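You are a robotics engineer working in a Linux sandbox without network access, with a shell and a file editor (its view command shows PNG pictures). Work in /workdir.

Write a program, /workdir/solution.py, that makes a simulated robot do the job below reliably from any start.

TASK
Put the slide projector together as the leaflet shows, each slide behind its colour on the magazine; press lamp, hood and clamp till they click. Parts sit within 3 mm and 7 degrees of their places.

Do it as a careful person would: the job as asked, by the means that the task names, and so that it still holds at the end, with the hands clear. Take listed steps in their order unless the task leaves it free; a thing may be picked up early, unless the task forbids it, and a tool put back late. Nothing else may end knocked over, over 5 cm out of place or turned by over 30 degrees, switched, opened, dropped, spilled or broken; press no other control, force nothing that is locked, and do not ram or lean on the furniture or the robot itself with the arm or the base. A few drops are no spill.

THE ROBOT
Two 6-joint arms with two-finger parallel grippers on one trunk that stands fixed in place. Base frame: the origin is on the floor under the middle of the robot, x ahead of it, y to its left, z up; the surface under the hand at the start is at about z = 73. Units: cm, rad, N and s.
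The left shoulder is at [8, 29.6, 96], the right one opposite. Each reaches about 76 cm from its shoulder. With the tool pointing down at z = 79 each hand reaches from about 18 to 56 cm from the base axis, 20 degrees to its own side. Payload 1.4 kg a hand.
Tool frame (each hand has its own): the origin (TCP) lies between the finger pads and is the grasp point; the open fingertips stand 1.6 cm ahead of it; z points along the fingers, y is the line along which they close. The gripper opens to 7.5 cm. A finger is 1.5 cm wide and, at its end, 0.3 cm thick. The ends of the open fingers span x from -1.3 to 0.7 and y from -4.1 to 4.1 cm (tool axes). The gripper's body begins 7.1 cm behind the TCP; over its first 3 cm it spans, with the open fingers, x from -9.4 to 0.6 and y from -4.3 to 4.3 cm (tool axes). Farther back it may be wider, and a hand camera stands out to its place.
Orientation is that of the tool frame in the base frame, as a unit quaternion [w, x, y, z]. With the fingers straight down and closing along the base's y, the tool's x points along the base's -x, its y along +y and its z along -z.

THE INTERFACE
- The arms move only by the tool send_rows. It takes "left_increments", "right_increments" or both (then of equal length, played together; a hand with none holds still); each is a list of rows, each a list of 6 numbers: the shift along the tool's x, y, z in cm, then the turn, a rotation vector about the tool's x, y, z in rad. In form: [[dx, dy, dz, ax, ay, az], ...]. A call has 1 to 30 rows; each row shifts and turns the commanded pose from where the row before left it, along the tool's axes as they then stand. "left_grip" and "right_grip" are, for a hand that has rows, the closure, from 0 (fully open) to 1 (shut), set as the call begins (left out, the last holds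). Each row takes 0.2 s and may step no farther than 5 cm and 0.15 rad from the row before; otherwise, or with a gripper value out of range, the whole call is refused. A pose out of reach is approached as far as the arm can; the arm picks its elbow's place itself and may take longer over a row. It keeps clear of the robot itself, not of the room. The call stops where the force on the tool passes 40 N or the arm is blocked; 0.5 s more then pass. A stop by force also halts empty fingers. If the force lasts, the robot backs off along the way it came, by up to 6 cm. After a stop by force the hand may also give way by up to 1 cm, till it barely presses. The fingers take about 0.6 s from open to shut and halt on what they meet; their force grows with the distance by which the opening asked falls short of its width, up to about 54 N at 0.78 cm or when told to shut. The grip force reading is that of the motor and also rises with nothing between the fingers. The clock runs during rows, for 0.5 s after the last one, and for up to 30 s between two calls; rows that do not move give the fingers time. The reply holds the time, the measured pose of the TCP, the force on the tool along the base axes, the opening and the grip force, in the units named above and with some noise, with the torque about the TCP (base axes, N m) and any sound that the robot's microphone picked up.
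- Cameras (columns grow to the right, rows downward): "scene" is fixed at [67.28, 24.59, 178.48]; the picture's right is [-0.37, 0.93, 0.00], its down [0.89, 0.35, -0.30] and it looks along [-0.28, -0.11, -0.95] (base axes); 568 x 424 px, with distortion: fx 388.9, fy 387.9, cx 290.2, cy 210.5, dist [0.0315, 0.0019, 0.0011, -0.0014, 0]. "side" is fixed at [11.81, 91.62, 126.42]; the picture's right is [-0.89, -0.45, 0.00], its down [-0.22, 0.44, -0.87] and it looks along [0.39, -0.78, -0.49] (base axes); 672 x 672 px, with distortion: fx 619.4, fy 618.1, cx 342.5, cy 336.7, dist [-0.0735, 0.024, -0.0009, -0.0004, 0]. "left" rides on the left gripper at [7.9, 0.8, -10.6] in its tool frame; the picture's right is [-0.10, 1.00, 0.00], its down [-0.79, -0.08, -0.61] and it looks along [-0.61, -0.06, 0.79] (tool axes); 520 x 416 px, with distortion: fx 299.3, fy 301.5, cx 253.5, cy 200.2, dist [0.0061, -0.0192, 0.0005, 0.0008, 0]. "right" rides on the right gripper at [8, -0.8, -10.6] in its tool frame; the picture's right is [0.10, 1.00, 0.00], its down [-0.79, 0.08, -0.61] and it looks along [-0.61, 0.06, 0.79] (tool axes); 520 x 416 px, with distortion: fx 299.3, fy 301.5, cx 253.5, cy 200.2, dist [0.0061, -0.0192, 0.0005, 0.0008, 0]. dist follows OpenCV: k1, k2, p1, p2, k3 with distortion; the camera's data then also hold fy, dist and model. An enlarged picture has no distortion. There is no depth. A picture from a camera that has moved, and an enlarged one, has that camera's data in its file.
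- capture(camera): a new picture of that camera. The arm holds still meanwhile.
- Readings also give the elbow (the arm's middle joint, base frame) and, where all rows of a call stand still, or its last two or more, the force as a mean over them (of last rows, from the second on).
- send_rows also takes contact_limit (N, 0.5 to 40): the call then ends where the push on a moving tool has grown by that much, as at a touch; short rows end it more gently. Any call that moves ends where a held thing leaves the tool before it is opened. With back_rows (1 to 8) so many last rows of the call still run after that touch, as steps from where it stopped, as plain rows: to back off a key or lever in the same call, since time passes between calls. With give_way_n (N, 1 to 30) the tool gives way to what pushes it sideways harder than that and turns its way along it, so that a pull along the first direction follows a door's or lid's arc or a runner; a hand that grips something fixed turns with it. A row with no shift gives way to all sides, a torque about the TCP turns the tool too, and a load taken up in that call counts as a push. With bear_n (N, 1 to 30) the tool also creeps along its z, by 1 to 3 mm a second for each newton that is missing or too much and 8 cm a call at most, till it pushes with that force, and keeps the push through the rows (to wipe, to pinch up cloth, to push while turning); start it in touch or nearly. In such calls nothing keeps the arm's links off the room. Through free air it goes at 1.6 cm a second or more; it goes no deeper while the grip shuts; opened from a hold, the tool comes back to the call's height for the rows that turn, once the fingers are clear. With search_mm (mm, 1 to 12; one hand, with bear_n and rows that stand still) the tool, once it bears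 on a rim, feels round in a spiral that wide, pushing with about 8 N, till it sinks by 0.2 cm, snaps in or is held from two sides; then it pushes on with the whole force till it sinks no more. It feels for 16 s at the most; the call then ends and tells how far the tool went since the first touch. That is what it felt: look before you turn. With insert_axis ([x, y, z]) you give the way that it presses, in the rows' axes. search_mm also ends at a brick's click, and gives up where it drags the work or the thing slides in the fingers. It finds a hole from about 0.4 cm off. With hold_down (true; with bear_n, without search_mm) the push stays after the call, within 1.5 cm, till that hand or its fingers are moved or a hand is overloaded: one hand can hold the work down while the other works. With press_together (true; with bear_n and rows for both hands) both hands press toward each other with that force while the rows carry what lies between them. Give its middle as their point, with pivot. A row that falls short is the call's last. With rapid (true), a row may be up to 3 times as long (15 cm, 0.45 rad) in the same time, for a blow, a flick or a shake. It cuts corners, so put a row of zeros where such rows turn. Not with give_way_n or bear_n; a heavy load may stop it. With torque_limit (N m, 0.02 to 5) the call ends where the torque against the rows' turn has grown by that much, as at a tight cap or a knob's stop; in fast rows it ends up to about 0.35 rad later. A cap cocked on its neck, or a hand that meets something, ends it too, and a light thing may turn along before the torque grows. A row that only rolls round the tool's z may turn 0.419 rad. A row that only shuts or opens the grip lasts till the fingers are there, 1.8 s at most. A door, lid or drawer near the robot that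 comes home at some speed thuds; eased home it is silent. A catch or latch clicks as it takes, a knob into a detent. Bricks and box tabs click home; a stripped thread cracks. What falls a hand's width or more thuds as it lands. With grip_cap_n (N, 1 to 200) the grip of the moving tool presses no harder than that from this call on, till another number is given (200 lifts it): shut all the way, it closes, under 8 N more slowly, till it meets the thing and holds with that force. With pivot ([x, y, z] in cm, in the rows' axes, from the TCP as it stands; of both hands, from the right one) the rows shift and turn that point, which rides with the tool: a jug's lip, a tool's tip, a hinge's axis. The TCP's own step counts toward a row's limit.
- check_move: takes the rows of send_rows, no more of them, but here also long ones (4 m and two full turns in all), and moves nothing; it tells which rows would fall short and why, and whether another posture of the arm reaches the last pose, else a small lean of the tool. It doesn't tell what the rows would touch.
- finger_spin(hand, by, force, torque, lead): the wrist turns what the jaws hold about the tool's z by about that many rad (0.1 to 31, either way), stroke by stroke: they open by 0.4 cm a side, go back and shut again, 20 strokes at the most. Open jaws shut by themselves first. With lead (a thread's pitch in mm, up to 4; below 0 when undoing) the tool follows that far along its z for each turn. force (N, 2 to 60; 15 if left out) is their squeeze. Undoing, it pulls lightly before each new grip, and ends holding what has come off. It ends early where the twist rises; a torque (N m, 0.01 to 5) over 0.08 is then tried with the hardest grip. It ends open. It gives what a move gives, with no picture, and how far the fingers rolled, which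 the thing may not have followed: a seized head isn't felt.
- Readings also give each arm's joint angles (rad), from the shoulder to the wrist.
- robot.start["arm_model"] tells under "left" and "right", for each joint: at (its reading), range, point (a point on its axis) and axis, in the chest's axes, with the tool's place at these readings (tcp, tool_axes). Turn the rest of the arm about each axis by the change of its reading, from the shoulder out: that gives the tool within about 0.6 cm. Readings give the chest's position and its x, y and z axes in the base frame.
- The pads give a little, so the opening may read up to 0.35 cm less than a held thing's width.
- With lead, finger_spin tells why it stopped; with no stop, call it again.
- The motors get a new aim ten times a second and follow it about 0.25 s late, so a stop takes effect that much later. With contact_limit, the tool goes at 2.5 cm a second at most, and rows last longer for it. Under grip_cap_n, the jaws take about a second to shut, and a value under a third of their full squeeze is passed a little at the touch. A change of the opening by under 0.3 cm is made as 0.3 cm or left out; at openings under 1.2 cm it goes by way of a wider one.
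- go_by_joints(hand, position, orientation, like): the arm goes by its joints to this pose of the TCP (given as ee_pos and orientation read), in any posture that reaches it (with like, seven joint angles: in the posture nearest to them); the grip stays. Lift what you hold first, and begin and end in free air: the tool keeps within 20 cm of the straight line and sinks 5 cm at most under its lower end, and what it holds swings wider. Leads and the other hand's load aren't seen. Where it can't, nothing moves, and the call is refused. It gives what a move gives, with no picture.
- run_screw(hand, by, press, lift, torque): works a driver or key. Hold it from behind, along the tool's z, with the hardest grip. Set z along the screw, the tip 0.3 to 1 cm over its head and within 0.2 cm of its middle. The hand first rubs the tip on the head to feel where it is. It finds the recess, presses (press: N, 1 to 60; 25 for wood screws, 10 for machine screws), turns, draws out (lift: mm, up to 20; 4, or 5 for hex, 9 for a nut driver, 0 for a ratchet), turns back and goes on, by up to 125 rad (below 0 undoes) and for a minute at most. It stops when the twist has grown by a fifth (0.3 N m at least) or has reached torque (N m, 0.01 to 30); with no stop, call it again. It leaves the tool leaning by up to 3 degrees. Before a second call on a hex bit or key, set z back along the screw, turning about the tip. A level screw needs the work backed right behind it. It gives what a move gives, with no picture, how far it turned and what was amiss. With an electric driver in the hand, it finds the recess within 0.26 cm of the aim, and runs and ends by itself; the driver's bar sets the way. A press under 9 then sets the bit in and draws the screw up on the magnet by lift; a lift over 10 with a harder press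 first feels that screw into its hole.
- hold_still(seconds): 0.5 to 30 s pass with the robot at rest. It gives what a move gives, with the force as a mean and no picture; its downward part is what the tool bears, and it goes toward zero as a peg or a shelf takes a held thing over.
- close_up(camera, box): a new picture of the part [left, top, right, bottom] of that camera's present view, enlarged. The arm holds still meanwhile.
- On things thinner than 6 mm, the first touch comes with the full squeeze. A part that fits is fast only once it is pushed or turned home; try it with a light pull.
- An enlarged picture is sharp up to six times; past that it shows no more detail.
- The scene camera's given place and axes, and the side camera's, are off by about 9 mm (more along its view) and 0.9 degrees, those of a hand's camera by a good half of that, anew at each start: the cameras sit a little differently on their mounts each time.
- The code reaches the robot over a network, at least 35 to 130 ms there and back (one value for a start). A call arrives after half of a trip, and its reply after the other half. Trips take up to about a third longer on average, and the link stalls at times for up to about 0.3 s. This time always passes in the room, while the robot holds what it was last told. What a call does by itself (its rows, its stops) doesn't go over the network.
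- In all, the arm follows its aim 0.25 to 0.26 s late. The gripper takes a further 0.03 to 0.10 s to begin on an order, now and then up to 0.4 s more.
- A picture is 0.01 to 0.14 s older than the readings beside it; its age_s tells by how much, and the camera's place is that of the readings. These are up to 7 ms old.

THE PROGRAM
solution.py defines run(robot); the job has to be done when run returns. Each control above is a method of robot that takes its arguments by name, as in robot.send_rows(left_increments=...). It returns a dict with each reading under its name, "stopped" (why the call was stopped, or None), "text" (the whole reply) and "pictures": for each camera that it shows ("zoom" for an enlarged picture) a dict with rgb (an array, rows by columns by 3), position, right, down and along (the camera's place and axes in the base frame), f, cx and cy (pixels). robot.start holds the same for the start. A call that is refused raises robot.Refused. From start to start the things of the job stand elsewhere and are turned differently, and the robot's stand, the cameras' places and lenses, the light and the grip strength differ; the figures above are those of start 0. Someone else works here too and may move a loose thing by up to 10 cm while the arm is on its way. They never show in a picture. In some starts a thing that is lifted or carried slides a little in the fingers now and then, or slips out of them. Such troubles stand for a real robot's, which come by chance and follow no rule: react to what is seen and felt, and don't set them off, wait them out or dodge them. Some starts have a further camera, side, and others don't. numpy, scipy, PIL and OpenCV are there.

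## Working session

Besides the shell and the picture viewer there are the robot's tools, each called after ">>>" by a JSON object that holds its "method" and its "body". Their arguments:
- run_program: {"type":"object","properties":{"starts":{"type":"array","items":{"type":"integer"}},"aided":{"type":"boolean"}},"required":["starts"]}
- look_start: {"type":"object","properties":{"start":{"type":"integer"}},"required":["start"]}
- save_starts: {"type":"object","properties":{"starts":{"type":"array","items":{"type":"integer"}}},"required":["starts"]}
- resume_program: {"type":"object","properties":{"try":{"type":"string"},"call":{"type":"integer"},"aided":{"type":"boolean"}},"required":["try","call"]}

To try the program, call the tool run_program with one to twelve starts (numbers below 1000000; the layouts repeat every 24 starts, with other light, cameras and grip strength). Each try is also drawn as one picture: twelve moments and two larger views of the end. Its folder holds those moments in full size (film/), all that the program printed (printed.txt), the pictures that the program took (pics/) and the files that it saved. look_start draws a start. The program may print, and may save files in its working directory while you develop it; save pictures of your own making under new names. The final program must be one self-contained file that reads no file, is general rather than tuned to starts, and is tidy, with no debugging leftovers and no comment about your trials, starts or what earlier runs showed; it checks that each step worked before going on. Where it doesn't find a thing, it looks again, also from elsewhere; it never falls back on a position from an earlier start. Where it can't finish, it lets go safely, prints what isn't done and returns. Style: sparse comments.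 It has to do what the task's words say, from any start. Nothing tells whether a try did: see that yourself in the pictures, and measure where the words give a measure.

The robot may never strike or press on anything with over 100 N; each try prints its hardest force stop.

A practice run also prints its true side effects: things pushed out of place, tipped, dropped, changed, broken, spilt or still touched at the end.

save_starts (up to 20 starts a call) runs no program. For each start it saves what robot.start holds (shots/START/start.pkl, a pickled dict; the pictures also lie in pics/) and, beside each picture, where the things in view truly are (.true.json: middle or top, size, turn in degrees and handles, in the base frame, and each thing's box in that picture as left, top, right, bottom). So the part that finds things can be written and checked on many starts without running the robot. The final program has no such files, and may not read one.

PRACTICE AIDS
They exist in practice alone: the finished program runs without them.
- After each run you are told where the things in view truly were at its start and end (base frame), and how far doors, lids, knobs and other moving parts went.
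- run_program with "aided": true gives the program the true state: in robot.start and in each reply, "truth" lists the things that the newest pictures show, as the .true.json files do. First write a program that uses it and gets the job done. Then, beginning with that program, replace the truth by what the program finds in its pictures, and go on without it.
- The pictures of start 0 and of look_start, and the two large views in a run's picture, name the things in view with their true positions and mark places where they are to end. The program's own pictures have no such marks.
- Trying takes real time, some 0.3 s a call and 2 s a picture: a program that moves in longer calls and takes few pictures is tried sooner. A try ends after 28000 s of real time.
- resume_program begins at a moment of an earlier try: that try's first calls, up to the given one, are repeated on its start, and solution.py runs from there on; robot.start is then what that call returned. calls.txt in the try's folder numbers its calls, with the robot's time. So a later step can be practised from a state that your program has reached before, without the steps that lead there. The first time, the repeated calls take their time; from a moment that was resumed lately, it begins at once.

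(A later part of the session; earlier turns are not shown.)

```bash
cd /workdir && cat src/see.py src/find.py
```

```text
import cv2
from numpy.lib.stride_tricks import sliding_window_view
from scipy.optimize import linear_sum_assignment

TONE = np.log(np.array(list(COLOURS.values())) + 25.0)
VAGUE = np.isin(list(COLOURS), ('unknown', 'glass', 'steel'))


def moved(T, delta):
    """T shifted by delta[:3] and turned about its own origin by delta[3:], both in the base's axes."""
    return frame(rot(delta[3:]) @ T[:3, :3], T[:3, 3] + delta[:3])


def sample(image, uv):
    flat = uv.reshape(-1, 2).astype(np.float32)
    flat = np.concatenate([flat, np.zeros((-len(flat) % 512, 2), np.float32)]).reshape(-1, 512, 2)
    out = cv2.remap(image, flat[..., 0], flat[..., 1], cv2.INTER_LINEAR, borderMode=cv2.BORDER_REPLICATE)
    return out.reshape(-1, *image.shape[2:])[:uv.size // 2].reshape(*uv.shape[:-1], *image.shape[2:])


class View:
    """An undistorted picture with the pose of its camera."""

    def __init__(self, picture, pose):
        self.rgb, self.pose = picture['rgb'], pose
        self.f, self.c = float(picture['f']), np.array([picture['cx'], picture['cy']], float)
        self.size = np.array(self.rgb.shape[1::-1])
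        self.log = np.log(cv2.GaussianBlur(self.rgb.astype(np.float32), (0, 0), 0.8) + 25)

    @property
    def eye(self):
        return self.pose[:3, 3]

    def depth(self, P):
        return (P - self.eye) @ self.pose[:3, 2]

    def project(self, P):
        Q = (P - self.eye) @ self.pose[:3, :3]
        return Q[..., :2] / np.maximum(Q[..., 2:], 1e-3) * self.f + self.c

    def rays(self, uv):
        return unit(np.concatenate([(uv - self.c) / self.f, np.ones(uv.shape[:-1] + (1,))], -1)) @ self.pose[:3, :3].T

    def on_level(self, uv, z):
        rays = self.rays(np.asarray(uv, float))
        return self.eye + rays * (z - self.eye[2]) / np.minimum(rays[..., 2:], -1e-3)

    def holds(self, uv, margin=3):
        return ((uv >= margin) & (uv <= self.size - 1 - margin)).all(-1)

    def slopes(self, cell):
        soft = cv2.GaussianBlur(self.log, (0, 0), 0.45 * cell)
        return [cv2.Sobel(soft, -1, x, 1 - x, scale=cell / 16) for x in (1, 0)]

    def cast(self, uv, scene):
        return cast(self.eye, self.rays(uv), scene)


class Edges:
    """Points along the edges of a model that a view should show, with the step in colour expected at each."""

    def __init__(self, view, model, T, others=(), spacing=6.0, limit=900, gap=1.5):
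        eye = apply(inv(T), view.eye)
        f1, f2 = ((eye - model.a) * model.n1).sum(1) > 0, ((eye - model.a) * model.n2).sum(1) > 0
        A, B = apply(T, model.a), apply(T, model.b)
        index = np.flatnonzero(((f1 != f2) | (model.crease & f1)) & (view.depth(A) > 1) & (view.depth(B) > 1))
        length = np.minimum(np.linalg.norm(view.project(A[index]) - view.project(B[index]), axis=1), 2000)
        ends = np.cumsum(length)
        at = np.arange(spacing / 2, ends[-1] if len(ends) else 0, spacing)
        k = np.searchsorted(ends, at)
        index, part = index[k], 1 - (ends[k] - at) / length[k]
        P = A[index] + (B - A)[index] * part[:, None]
        keep = np.flatnonzero(view.holds(view.project(P), 5))
        keep = keep[np.linspace(0, len(keep) - 1, min(len(keep), 2 * limit)).astype(int)]
        self.index, self.part, self.model = index[keep], part[keep], model
        P, uv, normal = self.place(view, T)
        n = len(P)
        reach, which, solid, paint, facing = [x.reshape(2, n, *x.shape[1:]) for x in view.cast(np.concatenate([uv - gap * normal, uv + gap * normal]), [(model, T), *others])]
        distance = np.linalg.norm(P - view.eye, axis=1)
        slack = 0.03 + 8 * gap * distance / view.f
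        own = (which == 0) & (solid == model.owner[self.index]) & (np.abs(reach - distance) < slack)
        seen = own.any(0) & (reach > distance - slack).all(0)
        tone = TONE[paint] + 0.22 * (facing[..., 2:] - 1)
        step = tone[1] - tone[0]
        size = np.linalg.norm(step, axis=1) / np.sqrt(3)
        vague = VAGUE[paint].any(0)
        same = (paint[0] == paint[1]) & ~vague
        seen &= ~(same & ((facing[0] * facing[1]).sum(1) > 0.9))
        self.weight = np.where(same, 0.4, np.where(vague, 0.7, 1.0))
        self.step = np.where((~vague & ~same & (size > 0.2))[:, None], step / (3 * size[:, None] ** 2 + 1e-9) ** 0.5, 0).astype(np.float32)
        self.paint, self.own = paint.T, own.T
        keep = np.flatnonzero(seen)
        self.select(keep[np.linspace(0, len(keep) - 1, min(len(keep), limit)).astype(int)])

    def select(self, keep):
        for name in ('index', 'part', 'weight', 'step', 'paint', 'own'):
            setattr(self, name, getattr(self, name)[keep])

    def place(self, view, T, model=None):
        model = model or self.model
        A, B = model.a[self.index], model.b[self.index]
        P = apply(T, A + (B - A) * self.part[:, None])
        uv = view.project(P)
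        t = view.project(P + 0.01 * unit(B - A) @ T[:3, :3].T) - uv
        return P, uv, unit(np.column_stack([-t[:, 1], t[:, 0]]) + 1e-12)

    def profiles(self, view, uv, normal, reach):
        """How much each place along the normals, out to reach pixels, looks like the expected edge (0 to 1)."""
        offsets = np.arange(-reach - 1, reach + 2)[None, :, None] * normal[:, None]
        along = 2.0 * np.column_stack([normal[:, 1], -normal[:, 0]])[:, None]
        left, middle, right = [sample(view.log, uv[:, None] + offsets + s * along) for s in (-1, 0, 1)]
        mean = (left + middle + right) / 3
        found = strength((mean[:, 2:] - mean[:, :-2]) / 2, (right - left)[:, 1:-1] / 4, self.step[:, None])
        return found * view.holds(uv[:, None] + offsets[:, 1:-1], 1)


def strength(across, along, step):
    """How much a slope of colour looks like an edge with the given step; a step of zero stands for any."""
    dot = lambda a, b: np.einsum('...c,...c->...', a, b)
    g = np.where(step.any(-1), dot(across, step), np.sqrt(dot(across, across))) - 0.6 * np.sqrt(dot(along, along)) - 0.004
    g = np.maximum(g, 0)
    return g / (g + 0.05)


def jacobian(view, P, normal, pivot):
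    """Pixels that the points move along the given picture directions for a small motion (shift, turn about pivot)."""
    Q = (P - view.eye) @ view.pose[:3, :3]
    g = np.column_stack([normal, -(normal * Q[:, :2]).sum(1) / Q[:, 2]]) * (view.f / Q[:, 2:]) @ view.pose[:3, :3].T
    return np.hstack([g, np.cross(P - pivot, g)])


def peaks(profile, count=3):
    """Sub-pixel places and heights of the highest peaks of each profile."""
    a, b, c = profile[:, :-2], profile[:, 1:-1], profile[:, 2:]
    height = np.where((b >= a) & (b > c), b, 0)
    place = np.arange(b.shape[1]) - (b.shape[1] - 1) / 2 + np.clip(0.5 * (a - c) / np.minimum(a - 2 * b + c, -1e-6), -0.5, 0.5)
    best = np.argsort(-height, 1)[:, :count]
    return np.take_along_axis(place, best, 1), np.take_along_axis(height, best, 1)


def nearest(place, height, predicted, width):
    match = height * np.exp(-0.5 * ((place - predicted[:, None]) / width) ** 2)
    k = match.argmax(1)[:, None]
    return np.take_along_axis(place, k, 1)[:, 0], np.take_along_axis(match, k, 1)[:, 0]


def spread(shift_cm, turn_deg):
    """A diagonal covariance from standard deviations of position and of rotation."""
    return np.diag(np.concatenate([np.broadcast_to(shift_cm, 3), np.radians(np.broadcast_to(turn_deg, 3))]) ** 2)


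def draw_from(cov, count):
    values, vectors = np.linalg.eigh(cov)
    return np.random.default_rng(1).standard_normal((count, 6)) * np.sqrt(np.maximum(values, 0)) @ vectors.T


def guesses(view, edges, T, cov, count=6):
    """Likely motions of a model: turns and scales drawn from cov, each tried at every shift in the picture."""
    some = np.linspace(0, len(edges.index) - 1, min(len(edges.index), 160)).astype(int)
    P, uv, normal = [x[some] for x in edges.place(view, T)]
    J = np.stack([jacobian(view, P, np.tile(e, (len(P), 1)), T[:3, 3]) for e in np.eye(2)], 1)
    mean = J.mean(0)
    across = mean @ cov @ mean.T
    gain = cov @ mean.T @ np.linalg.inv(across)
    rest = draw_from(cov - gain @ mean @ cov, 120) * np.linspace(0, 1.3, 120)[:, None] ** 0.5
    warp = np.einsum('nij,rj->rni', J, rest)
    sigma = np.sqrt(across.diagonal().max())
    cell = float(np.clip(max(sigma / 14, np.sqrt((warp ** 2).mean()) / 2.5), 2, 7))
    half, margin = int(min(2.8 * sigma, 220) / cell) + 1, int(min(np.abs(warp).max() / cell + 1, 12))
    warp = np.clip(np.rint(warp / cell).astype(int), -margin, margin) + margin
    grid = cell * np.stack(np.meshgrid(*[np.arange(-half - margin, half + margin + 1)] * 2), -1).astype(np.float32)
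    slopes = view.slopes(cell)
    score = np.zeros((len(rest), 2 * half + 1, 2 * half + 1), np.float32)
    for i, k in enumerate(some):
        at = (uv[i] + grid @ (J[i] @ gain).T).astype(np.float32)
        gx, gy = [cv2.remap(g, at, None, cv2.INTER_NEAREST) for g in slopes]
        nx, ny = normal[i].astype(np.float32)
        response = strength(nx * gx + ny * gy, ny * gx - nx * gy, edges.step[k])
        response = cv2.GaussianBlur(response, (3, 3), 0.7) - 0.7 * cv2.blur(response, (9, 9))
        score += sliding_window_view(response * float(edges.weight[k]), score.shape[1:])[warp[:, i, 1], warp[:, i, 0]]
    shifts = grid[margin:-margin, margin:-margin]
    top = score.max(0) - 0.004 * edges.weight[some].sum() * ((shifts @ np.linalg.inv(across)) * shifts).sum(-1)
    rows, columns = np.nonzero(top == cv2.dilate(top, np.ones((3, 3))))
    order = np.argsort(-top[rows, columns])[:count]
    return [gain @ shifts[r, c] + rest[score[:, r, c].argmax()] for r, c in zip(rows[order], columns[order])], cell


class Fit:
    """A pose, the share of its edges that the picture bears out, and what the picture alone tells about it."""

    def __init__(self, pose, support=0.0, count=0, info=np.zeros((6, 6)), pull=np.zeros(6), cost=0.0):
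        self.pose, self.support, self.count, self.info, self.pull, self.cost = pose, support, count, info, pull, cost
        self.merit, self.colour = support - 0.004 * cost, 0.0


def difference(T, start):
    return np.concatenate([T[:3, 3] - start[:3, 3], rotvec(T[:3, :3] @ start[:3, :3].T)])


def settle(view, edges, now, T, prior, width):
    """One robust step from the pose now toward the nearest edges, narrowing as it goes."""
    P, uv, normal = edges.place(view, now)
    J, offset, delta = jacobian(view, P, normal, now[:3, 3]), difference(now, T), np.zeros(6)
    place, height = peaks(edges.profiles(view, uv, normal, int(2.5 * width) + 1), 4)
    weight = edges.weight * min(0.5, 60 / edges.weight.sum())
    for width in np.geomspace(width, 1.0, 7):
        found, trust = nearest(place, height, J @ delta, width)
        w = weight * trust / width
        info = (J.T * w) @ J
        delta = np.linalg.solve(info + prior, (J.T * w) @ found - prior @ offset)
    support = edges.weight @ nearest(place, height, J @ delta, 1.3)[1] / edges.weight.sum()
    pull = prior @ (offset + delta)
    return Fit(moved(now, delta), support, len(J), info, pull, pull @ (offset + delta))


def fit(view, model, T, cov, others=(), search=True, spacing=4.0):
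    """Pose of a model from its edges in a view, given a guess T and that guess's covariance."""
    prior = np.linalg.inv(cov)
    edges = Edges(view, model, T, others, spacing)
    if len(edges.index) < 12:
        return Fit(T)
    starts, cell = guesses(view, edges, T, cov) if search else ([], 2.0)
    found = [settle(view, edges, moved(T, delta), T, prior, 1.3 * cell) for delta in [np.zeros(6), *starts]]
    found = sorted(found, key=lambda f: -f.merit)[:3]
    best = max((settle(view, edges, f.pose, T, prior, 3.0) for f in found), key=lambda f: f.merit)
    for _ in range(3):
        edges, before = Edges(view, model, best.pose, others, spacing), best.pose
        if len(edges.index) < 12:
            return Fit(T)
        best = settle(view, edges, before, T, prior, 2.2)
        if np.abs(edges.place(view, best.pose)[1] - edges.place(view, before)[1]).max() < 1.0:
            break
    return best


def stitch(wide, tiles):
    """One picture made of enlarged parts of a fixed camera's view, with the plain picture filling the gaps."""
    f, size = tiles[0]['f'], np.array(tiles[0]['rgb'].shape[1::-1])
    centres = np.array([[t['cx'], t['cy']] for t in tiles])
    c = centres.max(0)
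    shape = tuple((c - centres.min(0) + size).astype(int).tolist())
    own = np.array([[wide['f'], 0, wide['cx']], [0, wide.get('fy', wide['f']), wide['cy']], [0, 0, 1]])
    maps = cv2.initUndistortRectifyMap(own, np.array(wide.get('dist', np.zeros(5))), None, np.array([[f, 0, c[0]], [0, f, c[1]], [0, 0, 1]]), shape, cv2.CV_32FC1)
    rgb = cv2.remap(wide['rgb'], *maps, cv2.INTER_LINEAR, borderMode=cv2.BORDER_REPLICATE)
    plain = rgb.copy()
    for tile, centre in zip(tiles, centres):
        k = f / tile['f']
        A = np.column_stack([k * np.eye(2), c - k * centre])
        same = cv2.warpAffine(plain, A, tuple(size.tolist()), flags=cv2.WARP_INVERSE_MAP, borderMode=cv2.BORDER_REPLICATE)
        gain = np.median((same[::4, ::4] + 0.5) / (tile['rgb'][::4, ::4] + 0.5), axis=(0, 1))
        cv2.warpAffine(np.clip(tile['rgb'] * gain, 0, 255).astype(np.uint8), A, shape, rgb, cv2.INTER_LINEAR, cv2.BORDER_TRANSPARENT)
    return dict(rgb=rgb, f=f, cx=c[0], cy=c[1])


def shades(rgb):
    """Lightness and two hue coordinates of colours."""
    x = np.log(np.asarray(rgb, np.float32) + 10)
    return np.stack([x.mean(-1), x[..., 0] - x[..., 1], x[..., 2] - x[..., 1]], -1)


SHADES = shades(list(COLOURS.values()))
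VIVID = ('brass', 'scarlet', 'filter', 'red', 'orange', 'yellow', 'green', 'blue', 'purple')
PALE = ('china', 'cream', 'bulb', 'paper', 'white')
SHADOW_TINT = np.array([0.1, -0.15], np.float32)
HUE_WIDTHS = {'dark': 0.1, 'wood': 0.05, 'steel': 0.05, 'bulb': 0.05, 'white': 0.05, 'paper': 0.05}


def likeness(seen, name):
    """How well colours (as shades) agree with a paint, from 0 to 1, allowing for shadow."""
    shade = SHADES[PAINTS[name]]
    d, hue = seen - shade, shade[1:]
    off = d[..., 1:] - ((0.05, -0.04) if name == 'dark' else np.clip(-d[..., :1], 0, 0.6) * SHADOW_TINT * (name not in ('table', 'wood')))
    off = off + np.clip(-(off @ hue) / (hue @ hue), -0.1, 0.3 if name in VIVID else 0.2)[..., None] * hue
    width = 0.07 if name in VIVID else HUE_WIDTHS.get(name, 0.03)
    light = np.where(d[..., 0] > 0, d[..., 0] / (0.25 if name == 'dark' else 0.45), d[..., 0] / (0.45 if name in PALE else 0.7))
    return np.exp(-0.5 * ((off ** 2).sum(-1) / width ** 2 + light ** 4))


def headings(ways, step=12):
    """Each way of resting (axis and angle of its tilt, and the turn that repeats it) at every heading."""
    return [rot(EZ, np.radians(a)) @ rot(axis, np.radians(tilt)) for axis, tilt, period in ways for a in np.arange(0, period, step)]


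PLATE_RESTS = headings([(EY, 0, 180), (EY, 90, 90), (EY, 45, 360)])
RESTS = {
    'projector': headings([(EY, 0, 360)]), 'board': headings([(EY, 0, 180)]),
    'leaflet': [rot(EZ, a) for a in np.radians(np.arange(-24, 25, 6))],
    'hood': headings([(EY, 0, 360), (EX, 90, 360), (EX, -90, 360)]), 'magazine': headings([(EY, 0, 360), (EX, 90, 360), (EX, -90, 360)]),
    'lens': headings([(EY, 0, 360), (EY, 25, 360), (EY, -25, 360), (EY, 90, 1), (EY, -90, 1)]),
    'clamp': headings([(EY, 90, 360), (EY, 0, 180), (EY, 180, 180), (EX, 90, 360)]), 'lamp': headings([(EY, 90, 360), (EY, 0, 1)]),
    'mirror': headings([(EY, 0, 360), (EY, 90, 90), (EY, -90, 90)]),
    'condenser': PLATE_RESTS, 'filter': PLATE_RESTS, **{c: headings([(EY, 0, 180), (EY, 90, 180), (EY, 45, 360)]) for c in LABELS}}


class Survey:
    """Finds things in a view by their colours, with the table's green as the measure of the light."""

    def __init__(self, view):
        self.view = view
        seen = shades(cv2.GaussianBlur(view.rgb.astype(np.float32), (0, 0), 0.7))
        few, table = seen[::5, ::5].reshape(-1, 3), SHADES[PAINTS['table']]
        green = few[(few[:, 1] < 0.5 * table[1]) & (few[:, 2] - few[:, 1] < 0.3)]
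        self.seen = seen + table - (np.median(green, 0) if len(green) > 200 else table)
        self.matches, self.evidences = {}, {}
        self.ground = np.maximum(self.match('table'), self.match('wood'))
        self.taken = np.zeros(seen.shape[:2], np.uint8)
        bare = cv2.morphologyEx(np.uint8(self.match('table') > 0.4), cv2.MORPH_OPEN, np.ones((5, 5)))
        count, labels, stats, _ = cv2.connectedComponentsWithStats(bare)
        large = 1 + np.flatnonzero(stats[1:, cv2.CC_STAT_AREA] > 0.02 * stats[1:, cv2.CC_STAT_AREA].max(initial=0))
        self.outline = cv2.convexHull(cv2.findNonZero(np.uint8(np.isin(labels, large))))[:, 0] if count > 1 else np.zeros((1, 2), np.int32)
        self.table = cv2.fillConvexPoly(np.zeros_like(self.taken), self.outline, 1)

    def match(self, name):
        if name not in self.matches:
            self.matches[name] = likeness(self.seen, name)
        return self.matches[name]

    def evidence(self, paint):
        """For each pixel, from -1 to 1: how much it speaks for this paint against the bare table or a tray."""
        if paint not in self.evidences:
            name = list(COLOURS)[paint]
            match, ground, other = self.match(name), self.ground, 0.3
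            if name in ('wood', 'beige', 'paper'):
                ground, other = np.maximum(self.match('table'), self.match('wood') - match), 0.3 * (name == 'beige')
            found = match * (1 - ground) - (1 - match) * (other + (1 - other) * ground) * (0.5 if name == 'steel' else 1)
            self.evidences[paint] = found if name in VIVID else np.where(self.table, found, np.float32(0 if name == 'paper' else -0.4))
        return self.evidences[paint]

    def take(self, model, T, margin=3):
        for solid in model.solids:
            hull = cv2.convexHull(self.view.project(apply(T, solid.points)).astype(np.int32))
            cv2.fillConvexPoly(self.taken, hull, 1)
            cv2.polylines(self.taken, [hull], True, 1, margin)

    def agreement(self, model, T, others=()):
        """Mean evidence over what the view shows of a model."""
        view, uv = self.view, self.view.project(apply(T, model.points))
        lo, hi = np.clip(uv.min(0), 0, view.size - 1).astype(int), np.clip(uv.max(0), 0, view.size - 1).astype(int)
        step = 1 + int(np.sqrt((hi - lo).prod()) / 70)
        uv = np.mgrid[lo[0]:hi[0] + 1:step, lo[1]:hi[1] + 1:step].reshape(2, -1).T
        _, which, _, paint, _ = view.cast(uv, [(model, T), *others])
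        own = (which == 0) & (paint > PAINTS['glass'])
        total = sum(self.evidence(k)[uv[own & (paint == k), 1], uv[own & (paint == k), 0]].sum() for k in np.unique(paint[own]))
        return total / max(own.sum(), 10)

    def sites(self, model, radius, count, allowed):
        """Places where the model's paints gather, on a picture shrunk to some pixels per radius."""
        k = min(1.0, 10 / radius)
        shrink = lambda image: cv2.resize(np.float32(image), None, fx=k, fy=k, interpolation=cv2.INTER_AREA)
        free, heat = 1 - shrink(self.taken), 0
        for paint, share in model.shares.items():
            near = cv2.GaussianBlur(shrink(np.maximum(self.evidence(paint), 0)) * free, (0, 0), 0.45 * radius * k)
            heat = heat + np.sqrt(share * np.maximum(near, 0))
        rows, columns = np.nonzero((heat == cv2.dilate(heat, np.ones((7, 7)))) & (heat > 0.08))
        uv = (np.column_stack([columns, rows])[np.argsort(-heat[rows, columns])] + 0.5) / k
        return [p for p in uv if allowed(self.view.on_level(p, TOP))][:count]

    def placings(self, kind, level, allowed, count):
        """Rough poses from matching the painted outline of each way of resting around the likely sites."""
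        view, model = self.view, MODELS[kind]
        radius = model.radius * view.f / np.linalg.norm(view.on_level(view.size / 2, TOP) - view.eye)
        k = min(1.0, 24 / radius)
        maps = {paint: cv2.resize(np.float32(np.where(self.taken, -0.1, self.evidence(paint))), None, fx=k, fy=k, interpolation=cv2.INTER_AREA)
                for paint in model.shares}
        tries = []
        for n, site in enumerate(self.sites(model, radius, count, allowed)):
            base = level(view.on_level(site, TOP + 1))
            half = int(1.1 * k * model.radius * view.f / view.depth(view.on_level(site, base + model.radius / 2))) + 1
            reach, middle = int(0.8 * half), np.rint((site + 0.5) * k - 0.5)
            grid = (np.stack(np.meshgrid(*[np.arange(-half, half + 1)] * 2), -1) + middle + 0.5) / k - 0.5
            corner = np.float32(np.column_stack([np.eye(2), half + reach - middle]))
            crops = {paint: cv2.warpAffine(image, corner, (2 * (half + reach) + 1,) * 2, flags=cv2.INTER_NEAREST) for paint, image in maps.items()}
            for R in RESTS[kind]:
                height = base - ((model.points - model.centre) @ R[2]).min()
                place = lambda uv: frame(R, view.on_level(uv, height) - R @ model.centre)
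                paints = view.cast(grid.reshape(-1, 2), [(model, place(grid[half, half]))])[3].reshape(grid.shape[:2])
                score = sum(cv2.matchTemplate(crops[paint], np.float32(paints == paint), cv2.TM_CCORR) for paint in crops)
                _, top, _, at = cv2.minMaxLoc(score)
                tries.append((top, n, place(grid[half, half] + (np.array(at) - reach) / k)))
        chosen, marks = [], model.points[::3]
        for top, n, T in sorted(tries, key=lambda t: -t[0]):
            like = any(np.abs(apply(T, marks) - apply(other, marks)).max() < 0.45 * model.radius for _, other in chosen)
            if top > 0 and not like and sum(m == n for m, _ in chosen) < 3:
                chosen.append((n, T))
        return [T for _, T in chosen[:3 * count]]

    def check(self, kind, T, cov, scene):
        result = fit(self.view, MODELS[kind], T, cov, scene, spacing=2.5)
        result.colour = self.agreement(MODELS[kind], result.pose, scene)
        result.merit = (result.merit + 0.5 * result.colour) * result.count / (result.count + 20)
        return result

    def find(self, kind, scene, level=lambda P: TOP, allowed=lambda P: True, count=3):
        """The best fit among the likely places of a thing."""
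        model, found = MODELS[kind], [Fit(np.eye(4))]
        for T in self.placings(kind, level, allowed, count):
            lever, (height, tilt) = carry(apply(T, model.centre), T[:3, 3]), (0.3, 5) if model.radius < 10 else (1.0, 0.7)
            found.append(self.check(kind, T, lever @ spread([0.2 + 0.04 * model.radius] * 2 + [height], [tilt, tilt, 7]) @ lever.T, scene))
        return max(found, key=lambda f: f.merit)
```

```bash
cd /workdir && cat src/world.py src/exp_base.py
```

```text
class Filter:
    """One Kalman filter for the errors of the arms and cameras and for the poses of all that stands free."""

    def __init__(self):
        self.cov, self.blocks = np.zeros((0, 0)), {}

    def reset(self, owner, cov):
        if owner not in self.blocks:
            self.blocks[owner] = slice(len(self.cov), len(self.cov) + len(cov))
            self.cov = np.pad(self.cov, (0, len(cov)))
        k = self.blocks[owner]
        self.cov[k], self.cov[:, k] = 0, 0
        self.cov[k, k] = cov

    def loosen(self, owner, cov, keep=1.0):
        k = self.blocks[owner]
        self.cov[k] *= np.reshape(keep, (-1, 1))
        self.cov[:, k] *= keep
        self.cov[k, k] += cov

    def rows(self, terms):
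        H = np.zeros((6, len(self.cov)))
        for owner, J in terms:
            H[:, self.blocks[owner]] += J
        return H

    def doubt(self, terms):
        H = self.rows(terms)
        return H @ self.cov @ H.T

    def tie(self, owner, terms, cov):
        """Lets an owner's error be the given sum of other errors, plus some of its own."""
        self.reset(owner, cov)
        H, k = self.rows(terms), self.blocks[owner]
        across = H @ self.cov
        self.cov[k] += across
        self.cov[:, k] += across.T
        self.cov[k, k] += across @ H.T

    def update(self, terms, info, vector, noise):
        H = self.rows(terms)
        gain = self.cov @ H.T @ np.linalg.inv(np.eye(6) + info @ (H @ self.cov @ H.T + noise))
        self.cov -= gain @ info @ H @ self.cov
        self.cov = (self.cov + self.cov.T) / 2
        step = gain @ vector
        for owner, k in self.blocks.items():
            owner.nudge(step[k])


def both(T):
    return np.kron(np.eye(2), T[:3, :3])


class Place:
    """An estimated pose, free or riding on a parent."""

    def __init__(self, local, parent=None):
        self.local, self.parent = local, parent

    @property
    def pose(self):
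        return self.parent.pose @ self.local if self.parent else self.local

    def nudge(self, delta):
        self.local = moved(self.local, delta)

    def terms(self, point):
        """How each estimated error moves a point that rides on this place."""
        own = carry(self.pose[:3, 3], point)
        return [(self, own @ both(self.parent.pose)), *self.parent.terms(point)] if self.parent else [(self, own)]


class Thing(Place):
    def __init__(self, name, pose):
        super().__init__(pose)
        self.name, self.kind = name, name.rstrip(' 12')
        self.model = MODELS[self.kind]

    @property
    def centre(self):
        return apply(self.pose, self.model.centre)


def pose_of(picture):
    return frame(Rot.from_matrix(np.stack([picture[k] for k in ('right', 'down', 'along')], 1)).as_matrix(), picture['position'])


class Arm:
    """Where a hand truly is, from its readings and the estimated errors of its joints and its mounting."""

    DOUBT = np.concatenate([np.full(6, 0.04), np.full(3, 0.5), np.full(3, 0.014), np.full(6, 0.005), np.full(6, 0.003)]) ** 2
    MASSES = np.array([0, 0.7, 0.7, 0.4, 0.4, 0.7]) * 0.098

    def __init__(self, side, start):
        self.side, self.kin = side, Kinematics(start['arm_model'][side], np.array(start['chest position']))
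        self.error = np.zeros(len(self.DOUBT))
        self.take(start)
        picture = start['pictures'][side]
        self.lens = {k: picture[k] for k in ('f', 'cx', 'cy')} | {'size': np.array(picture['rgb'].shape[1::-1])}
        self.mount = inv(self.read) @ pose_of(picture)
        self.camera = Place(self.mount, self)

    def take(self, reply):
        w, x, y, z = reply[self.side + '_orientation']
        self.set(frame(Rot.from_quat([x, y, z, w]).as_matrix(), reply[self.side + '_ee_pos']))
        self.opening, self.squeeze = reply[self.side + '_opening'], reply[self.side + '_grasp_force']
        self.force = np.array(reply[self.side + '_wrist_force'])

    def set(self, read):
        self.read, self.q = read, self.kin.solve(read)[0]
        self.nudge(0)

    def axes(self, q):
        """The joints' axes, points on them, and the torque of the arm's weight on each."""
        links = [np.eye(4), *self.kin.chain(q)]
        axes = np.array([T[:3, :3] @ a for T, a in zip(links, self.kin.axis)])
        points = np.array([apply(T, p) for T, p in zip(links, self.kin.point)])
        weights = np.array([apply(T, p) for T, p in zip(links[1:], self.kin.point[[1, 2, 3, 4, 5, 5]])])
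        torque = [np.cross(weights[j:] - points[j], -EZ).T @ self.MASSES[j:] @ axes[j] for j in range(6)]
        return axes, points, np.array(torque)

    def offsets(self, q):
        return self.error[:6] + self.error[12:18] * self.axes(q)[2] + self.error[18:]

    def nudge(self, delta):
        self.error = self.error + delta
        self.stand = moved(shift(self.kin.base), self.error[6:12]) @ shift(-self.kin.base)
        self.pose = self.stand @ self.kin.forward(self.q + self.offsets(self.q)) @ inv(self.kin.forward(self.q)) @ self.read

    def terms(self, point):
        axes, points, torque = self.axes(self.q + self.error[:6])
        J = np.vstack([np.cross(axes, point - points).T, axes.T])
        return [(self, np.hstack([J, carry(self.kin.base, point), J * torque, J]))]

    def solve(self, T):
        """Joint readings for true poses, the reach left over and the distance from the joint stops."""
        q, spare, _ = self.kin.solve(inv(self.stand) @ T)
        q = q - self.error[:6]
        return q, spare, np.minimum(q - self.kin.range[:, 0], self.kin.range[:, 1] - q).min(-1)

    def true(self, q):
        return self.stand @ self.kin.forward(q + self.error[:6])

    def reading(self, T):
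        q = self.solve(T)[0]
        return self.kin.forward(q + self.error[:6] - self.offsets(q))


FLAT = spread([0, 0, 0.03], [0.1, 0.1, 0])
BLUR = spread(0.02, 0.1)


class World:
    """What is known about the arms, the cameras and the things on the table."""

    def __init__(self, start):
        self.filter, self.things = Filter(), {}
        self.arms = [Arm(side, start) for side in ('left', 'right')]
        for arm in self.arms:
            self.filter.reset(arm, np.diag(arm.DOUBT))
            self.filter.reset(arm.camera, spread(0.45, 0.4))
        self.overhead = Place(pose_of(start['pictures']['scene']))
        A = both(self.overhead.pose)
        self.filter.reset(self.overhead, A @ spread([0.4, 0.4, 1.3], 0.6) @ A.T)
        self.outline = np.zeros((0, 3))

    def __getitem__(self, name):
        return self.things[name]

    def scene(self, without=(), arm=None):
        out = [(t.model, t.pose) for t in self.things.values() if t not in without]
        return out + ([(finger_model(arm.opening), arm.pose)] if arm else [])

    def level(self, P):
        trays = [t for t in self.things.values() if 'tray' in t.name]
        return TOP + BOARD * any((np.abs(apply(inv(t.pose), P)[:2]) < [10.7, 15]).all() for t in trays)

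    def seen_from(self, camera, place):
        point = place.pose[:3, 3]
        return place.terms(point) + [(owner, -J) for owner, J in camera.terms(point)]

    def absorb(self, view, camera, place, result, noise=BLUR):
        """Takes a fit into the filter; it must have been made with the camera's present pose."""
        vector = result.info @ difference(result.pose, place.pose) + result.pull
        self.filter.update(self.seen_from(camera, place), result.info, vector, noise)
        view.pose = camera.pose

    def measure(self, view, camera, thing, extra=0, without=()):
        """Fits a thing near where it is believed to be."""
        cov = 2.5 * self.filter.doubt(self.seen_from(camera, thing)) + spread(0.08, 0.4) + extra
        return fit(view, thing.model, thing.pose, cov, self.scene([thing, *without], camera.parent))

    def put(self, name, pose, cov, parent=None):
        thing = self.things.setdefault(name, Thing(name, pose))
        thing.parent, thing.local = parent, inv(parent.pose) @ pose if parent else pose
        A = both(inv(parent.pose)) if parent else np.eye(6)
        self.filter.reset(thing, A @ cov @ A.T)
        return thing

    def hand_over(self, thing, parent, cov):
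        """Lets a thing ride on another parent, or on none, from where it now is."""
        pose = thing.pose
        terms = thing.terms(pose[:3, 3]) + [(o, -J) for o, J in (parent.terms(pose[:3, 3]) if parent else [])]
        A = both(inv(parent.pose)) if parent else np.eye(6)
        own = sum(J for o, J in terms if o is thing)
        cov = cov + self.filter.doubt([(thing, own)])
        self.filter.tie(thing, [(o, A @ J) for o, J in terms if o is not thing], A @ cov @ A.T)
        thing.parent, thing.local = parent, inv(parent.pose) @ pose if parent else pose

    def adopt(self, view, camera, name, result):
        """Starts a thing anew from a fit; large things lie flat on the table."""
        T, model = result.pose, MODELS[name.rstrip(' 12')]
        if model.radius > 10:
            flat = frame(rot(EZ, np.arctan2(T[1, 0], T[0, 0])), T[:3, 3] + (T[:3, 3] - view.eye) * (TOP - T[2, 3]) / (T[2, 3] - view.eye[2]))
            thing = self.put(name, flat, FLAT + spread([5, 5, 0], [0, 0, 10]))
        else:
            lever = carry(apply(T, model.centre), T[:3, 3])
            thing = self.put(name, T, lever @ spread([3, 3, 0.35], [5, 5, 15]) @ lever.T)
        self.absorb(view, camera, thing, result, BLUR if model.radius > 10 and name != 'leaflet' else 9 * BLUR + spread(0.3, 1) * (name == 'leaflet'))
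        return thing

    def take_stock(self, survey):
        """Finds all that stands on the table; what the picture doesn't bear out is left out."""
        view, near = survey.view, lambda P: 15 < P[0] < 105 and abs(P[1]) < 80

        def keep(name, result, least=0.3):
            if result.merit > least:
                thing = self.adopt(view, self.overhead, name, result)
                if 'tray' not in name:
                    survey.take(thing.model, thing.pose)

        self.things.clear()
        keep('projector', survey.find('projector', self.scene(), allowed=near, count=2))
        first = survey.find('board', self.scene(), allowed=near).pose
        second = survey.find('board', self.scene(), allowed=lambda P: near(P) and np.linalg.norm(P - first[:3, 3]) > 25).pose
        ways = [[T, T @ turn(EZ, np.pi)] for T in (first, second)]
        holder = lambda T, x: T @ shift(x, HOLDER_Y, BOARD + 2.5)
        colours = lambda T: np.array([[survey.agreement(MODELS[c], holder(T, x)) for c in LABELS] for x, _ in SLIDE_HOLDERS])
        k, slides = max(((k, T) for k in (0, 1) for T in ways[k]), key=lambda way: colours(way[1]).max(1).sum())
        optics = max(ways[1 - k], key=lambda T: sum(survey.check(name, holder(T, x), spread(0.2, 2), self.scene()).merit
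                                                    for name, x in (('mirror', -7.5), ('filter', 7.5))))
        boards = {'slide tray': inv(view.pose) @ slides, 'optics tray': inv(view.pose) @ optics}
        for name, T in boards.items():
            keep(name, survey.check(name, view.pose @ T, spread([0.3, 0.3, 0.7], 1), self.scene()))
        held = []
        if 'optics tray' in self.things:
            held += [(name, holder(self['optics tray'].pose, x)) for name, x in (('mirror', -7.5), ('filter', 7.5))]
        if 'slide tray' in self.things:
            T = self['slide tray'].pose
            held += [(LABELS[c], holder(T, SLIDE_HOLDERS[h][0])) for h, c in zip(*linear_sum_assignment(-colours(T)))]
        around = self.scene()
        for name, T in held:
            result = survey.check(name, T, spread(0.08, 1), around + [(MODELS[n], P) for n, P in held if n != name])
            if result.merit > 0.15:
                tray = self['slide tray' if name in LABELS else 'optics tray']
                survey.take(self.put(name, T, spread([0.06, 0.06, 0.03], [1.5, 1.5, 1]), tray).model, T)
        keep('leaflet', survey.find('leaflet', self.scene(), allowed=near, count=2))
        for name in ('hood', 'magazine', 'lens', 'clamp', 'lamp', 'condenser 1', 'condenser 2', 'mirror', 'filter', *LABELS):
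            if name not in self.things:
                keep(name, survey.find(name.rstrip(' 12'), self.scene(), self.level, near, 4))
        self.outline = view.on_level(survey.outline, TOP)

import pickle, time

class Logged:
    def __init__(self, robot):
        self.robot, self.start, self.Refused, self.log = robot, robot.start, robot.Refused, []
        self.add('start', {}, robot.start)
    def add(self, name, args, r):
        d = {k: v for k, v in r.items() if k != 'pictures'}
        d['pictures'] = {c: {k: v for k, v in p.items() if k != 'rgb'} for c, p in r.get('pictures', {}).items()}
        self.log.append((name, args, d))
        with open('log.pkl', 'ab') as f:
            pickle.dump(self.log[-1], f)
    def __getattr__(self, name):
        def call(**k):
            r = getattr(self.robot, name)(**k)
            self.add(name, k, r)
            return r
        return call

DOWN = np.diag([-1., 1, -1])
def pose(r, h):
    q = r[h + '_orientation']
    return frame(Rot.from_quat([q[1], q[2], q[3], q[0]]).as_matrix(), r[h + '_ee_pos'])

def rows_to(A, B, step=4.0, ang=0.14):
    rv = rotvec(A[:3, :3].T @ B[:3, :3]); d = B[:3, 3] - A[:3, 3]
    n = int(max(1, np.ceil(np.linalg.norm(d) / step), np.ceil(np.linalg.norm(rv) / ang)))
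    return [list((A[:3, :3] @ rot(rv, i / n)).T @ d / n) + list(rv / n) for i in range(n)]

class X:
    def __init__(s, robot):
        s.robot = Logged(robot); s.r = robot.start
        s.K = {h: Kinematics(s.r['arm_model'][h], np.array(s.r['chest position'])) for h in ('left', 'right')}
    def pose(s, h): return pose(s.r, h)
    def rows(s, h, rows, grip=None, **k):
        if grip is not None: k[h + '_grip'] = grip
        s.r = s.robot.send_rows(**{h + '_increments': rows}, **k)
        return s.r
    def go(s, h, T, step=4.0, ang=.14, **k):
        rows = rows_to(s.pose(h), T, step, ang)
        for i in range(0, len(rows), 30): s.rows(h, rows[i:i + 30], **k)
        return s.r
    def show(s, h, tag=''):
        r = s.r
        print(tag, r['clock'], r[h + '_ee_pos'], np.round(np.degrees(rotvec(s.pose(h)[:3, :3] @ DOWN.T)), 1), 'F', r[h + '_wrist_force'], 'op', r[h + '_opening'], r[h + '_grasp_force'], r['stopped'])
    def cap(s, c):
        return s.robot.capture(camera=c)['pictures'][c]
    def zoom(s, cam, pic, P, w):
        d = np.array(P) - pic['position']; z = d @ pic['along']
        u = np.array([pic['cx'] + pic['f'] * (d @ pic['right']) / z, pic['cy'] + pic['f'] * (d @ pic['down']) / z])
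        H, W = pic['rgb'].shape[:2]; h = w * H / W
        x0 = int(np.clip(u[0] - w / 2, 0, W - w)); y0 = int(np.clip(u[1] - h / 2, 0, H - h))
        return s.robot.close_up(camera=cam, box=[x0, y0, int(x0 + w), int(y0 + h)])
def tool(p, yaw=0, tilt=0, az=0):
    R = rot(EZ, np.radians(az)) @ rot(EY, -np.radians(tilt)) @ rot(EZ, np.radians(yaw - az)) @ DOWN
    return frame(R, p)
CAM = {'left': np.array([7.9, .8, -10.6]), 'right': np.array([8, -.8, -10.6])}
def view(h, P, dist, yaw=0, tilt=0, az=0):
    T = tool([0, 0, 0], yaw, tilt, az)
    T[:3, 3] = np.array(P) - T[:3, :3] @ (CAM[h] + dist * np.array([-.33, 0, .944]))
    return T
def ok(x, h, T):
    q, spare, free = x.K[h].solve(T)
    return spare > .4 and free > .05
def goj(x, h, T, zmin=90):
    K = x.K[h]; A = x.pose(h)
    q0, q1 = K.solve(A)[0], K.solve(T)[0]
    n = int(max(np.abs(q1 - q0).max() / .1, np.linalg.norm(T[:3, 3] - A[:3, 3]) / 3, 1)) + 1
    rows = []
    for i in range(1, n + 1):
        B = K.forward(q0 + (q1 - q0) * i / n) if i < n else T
        rows += rows_to(A, B); A = B
    for i in range(0, len(rows), 30): x.rows(h, rows[i:i + 30])
```

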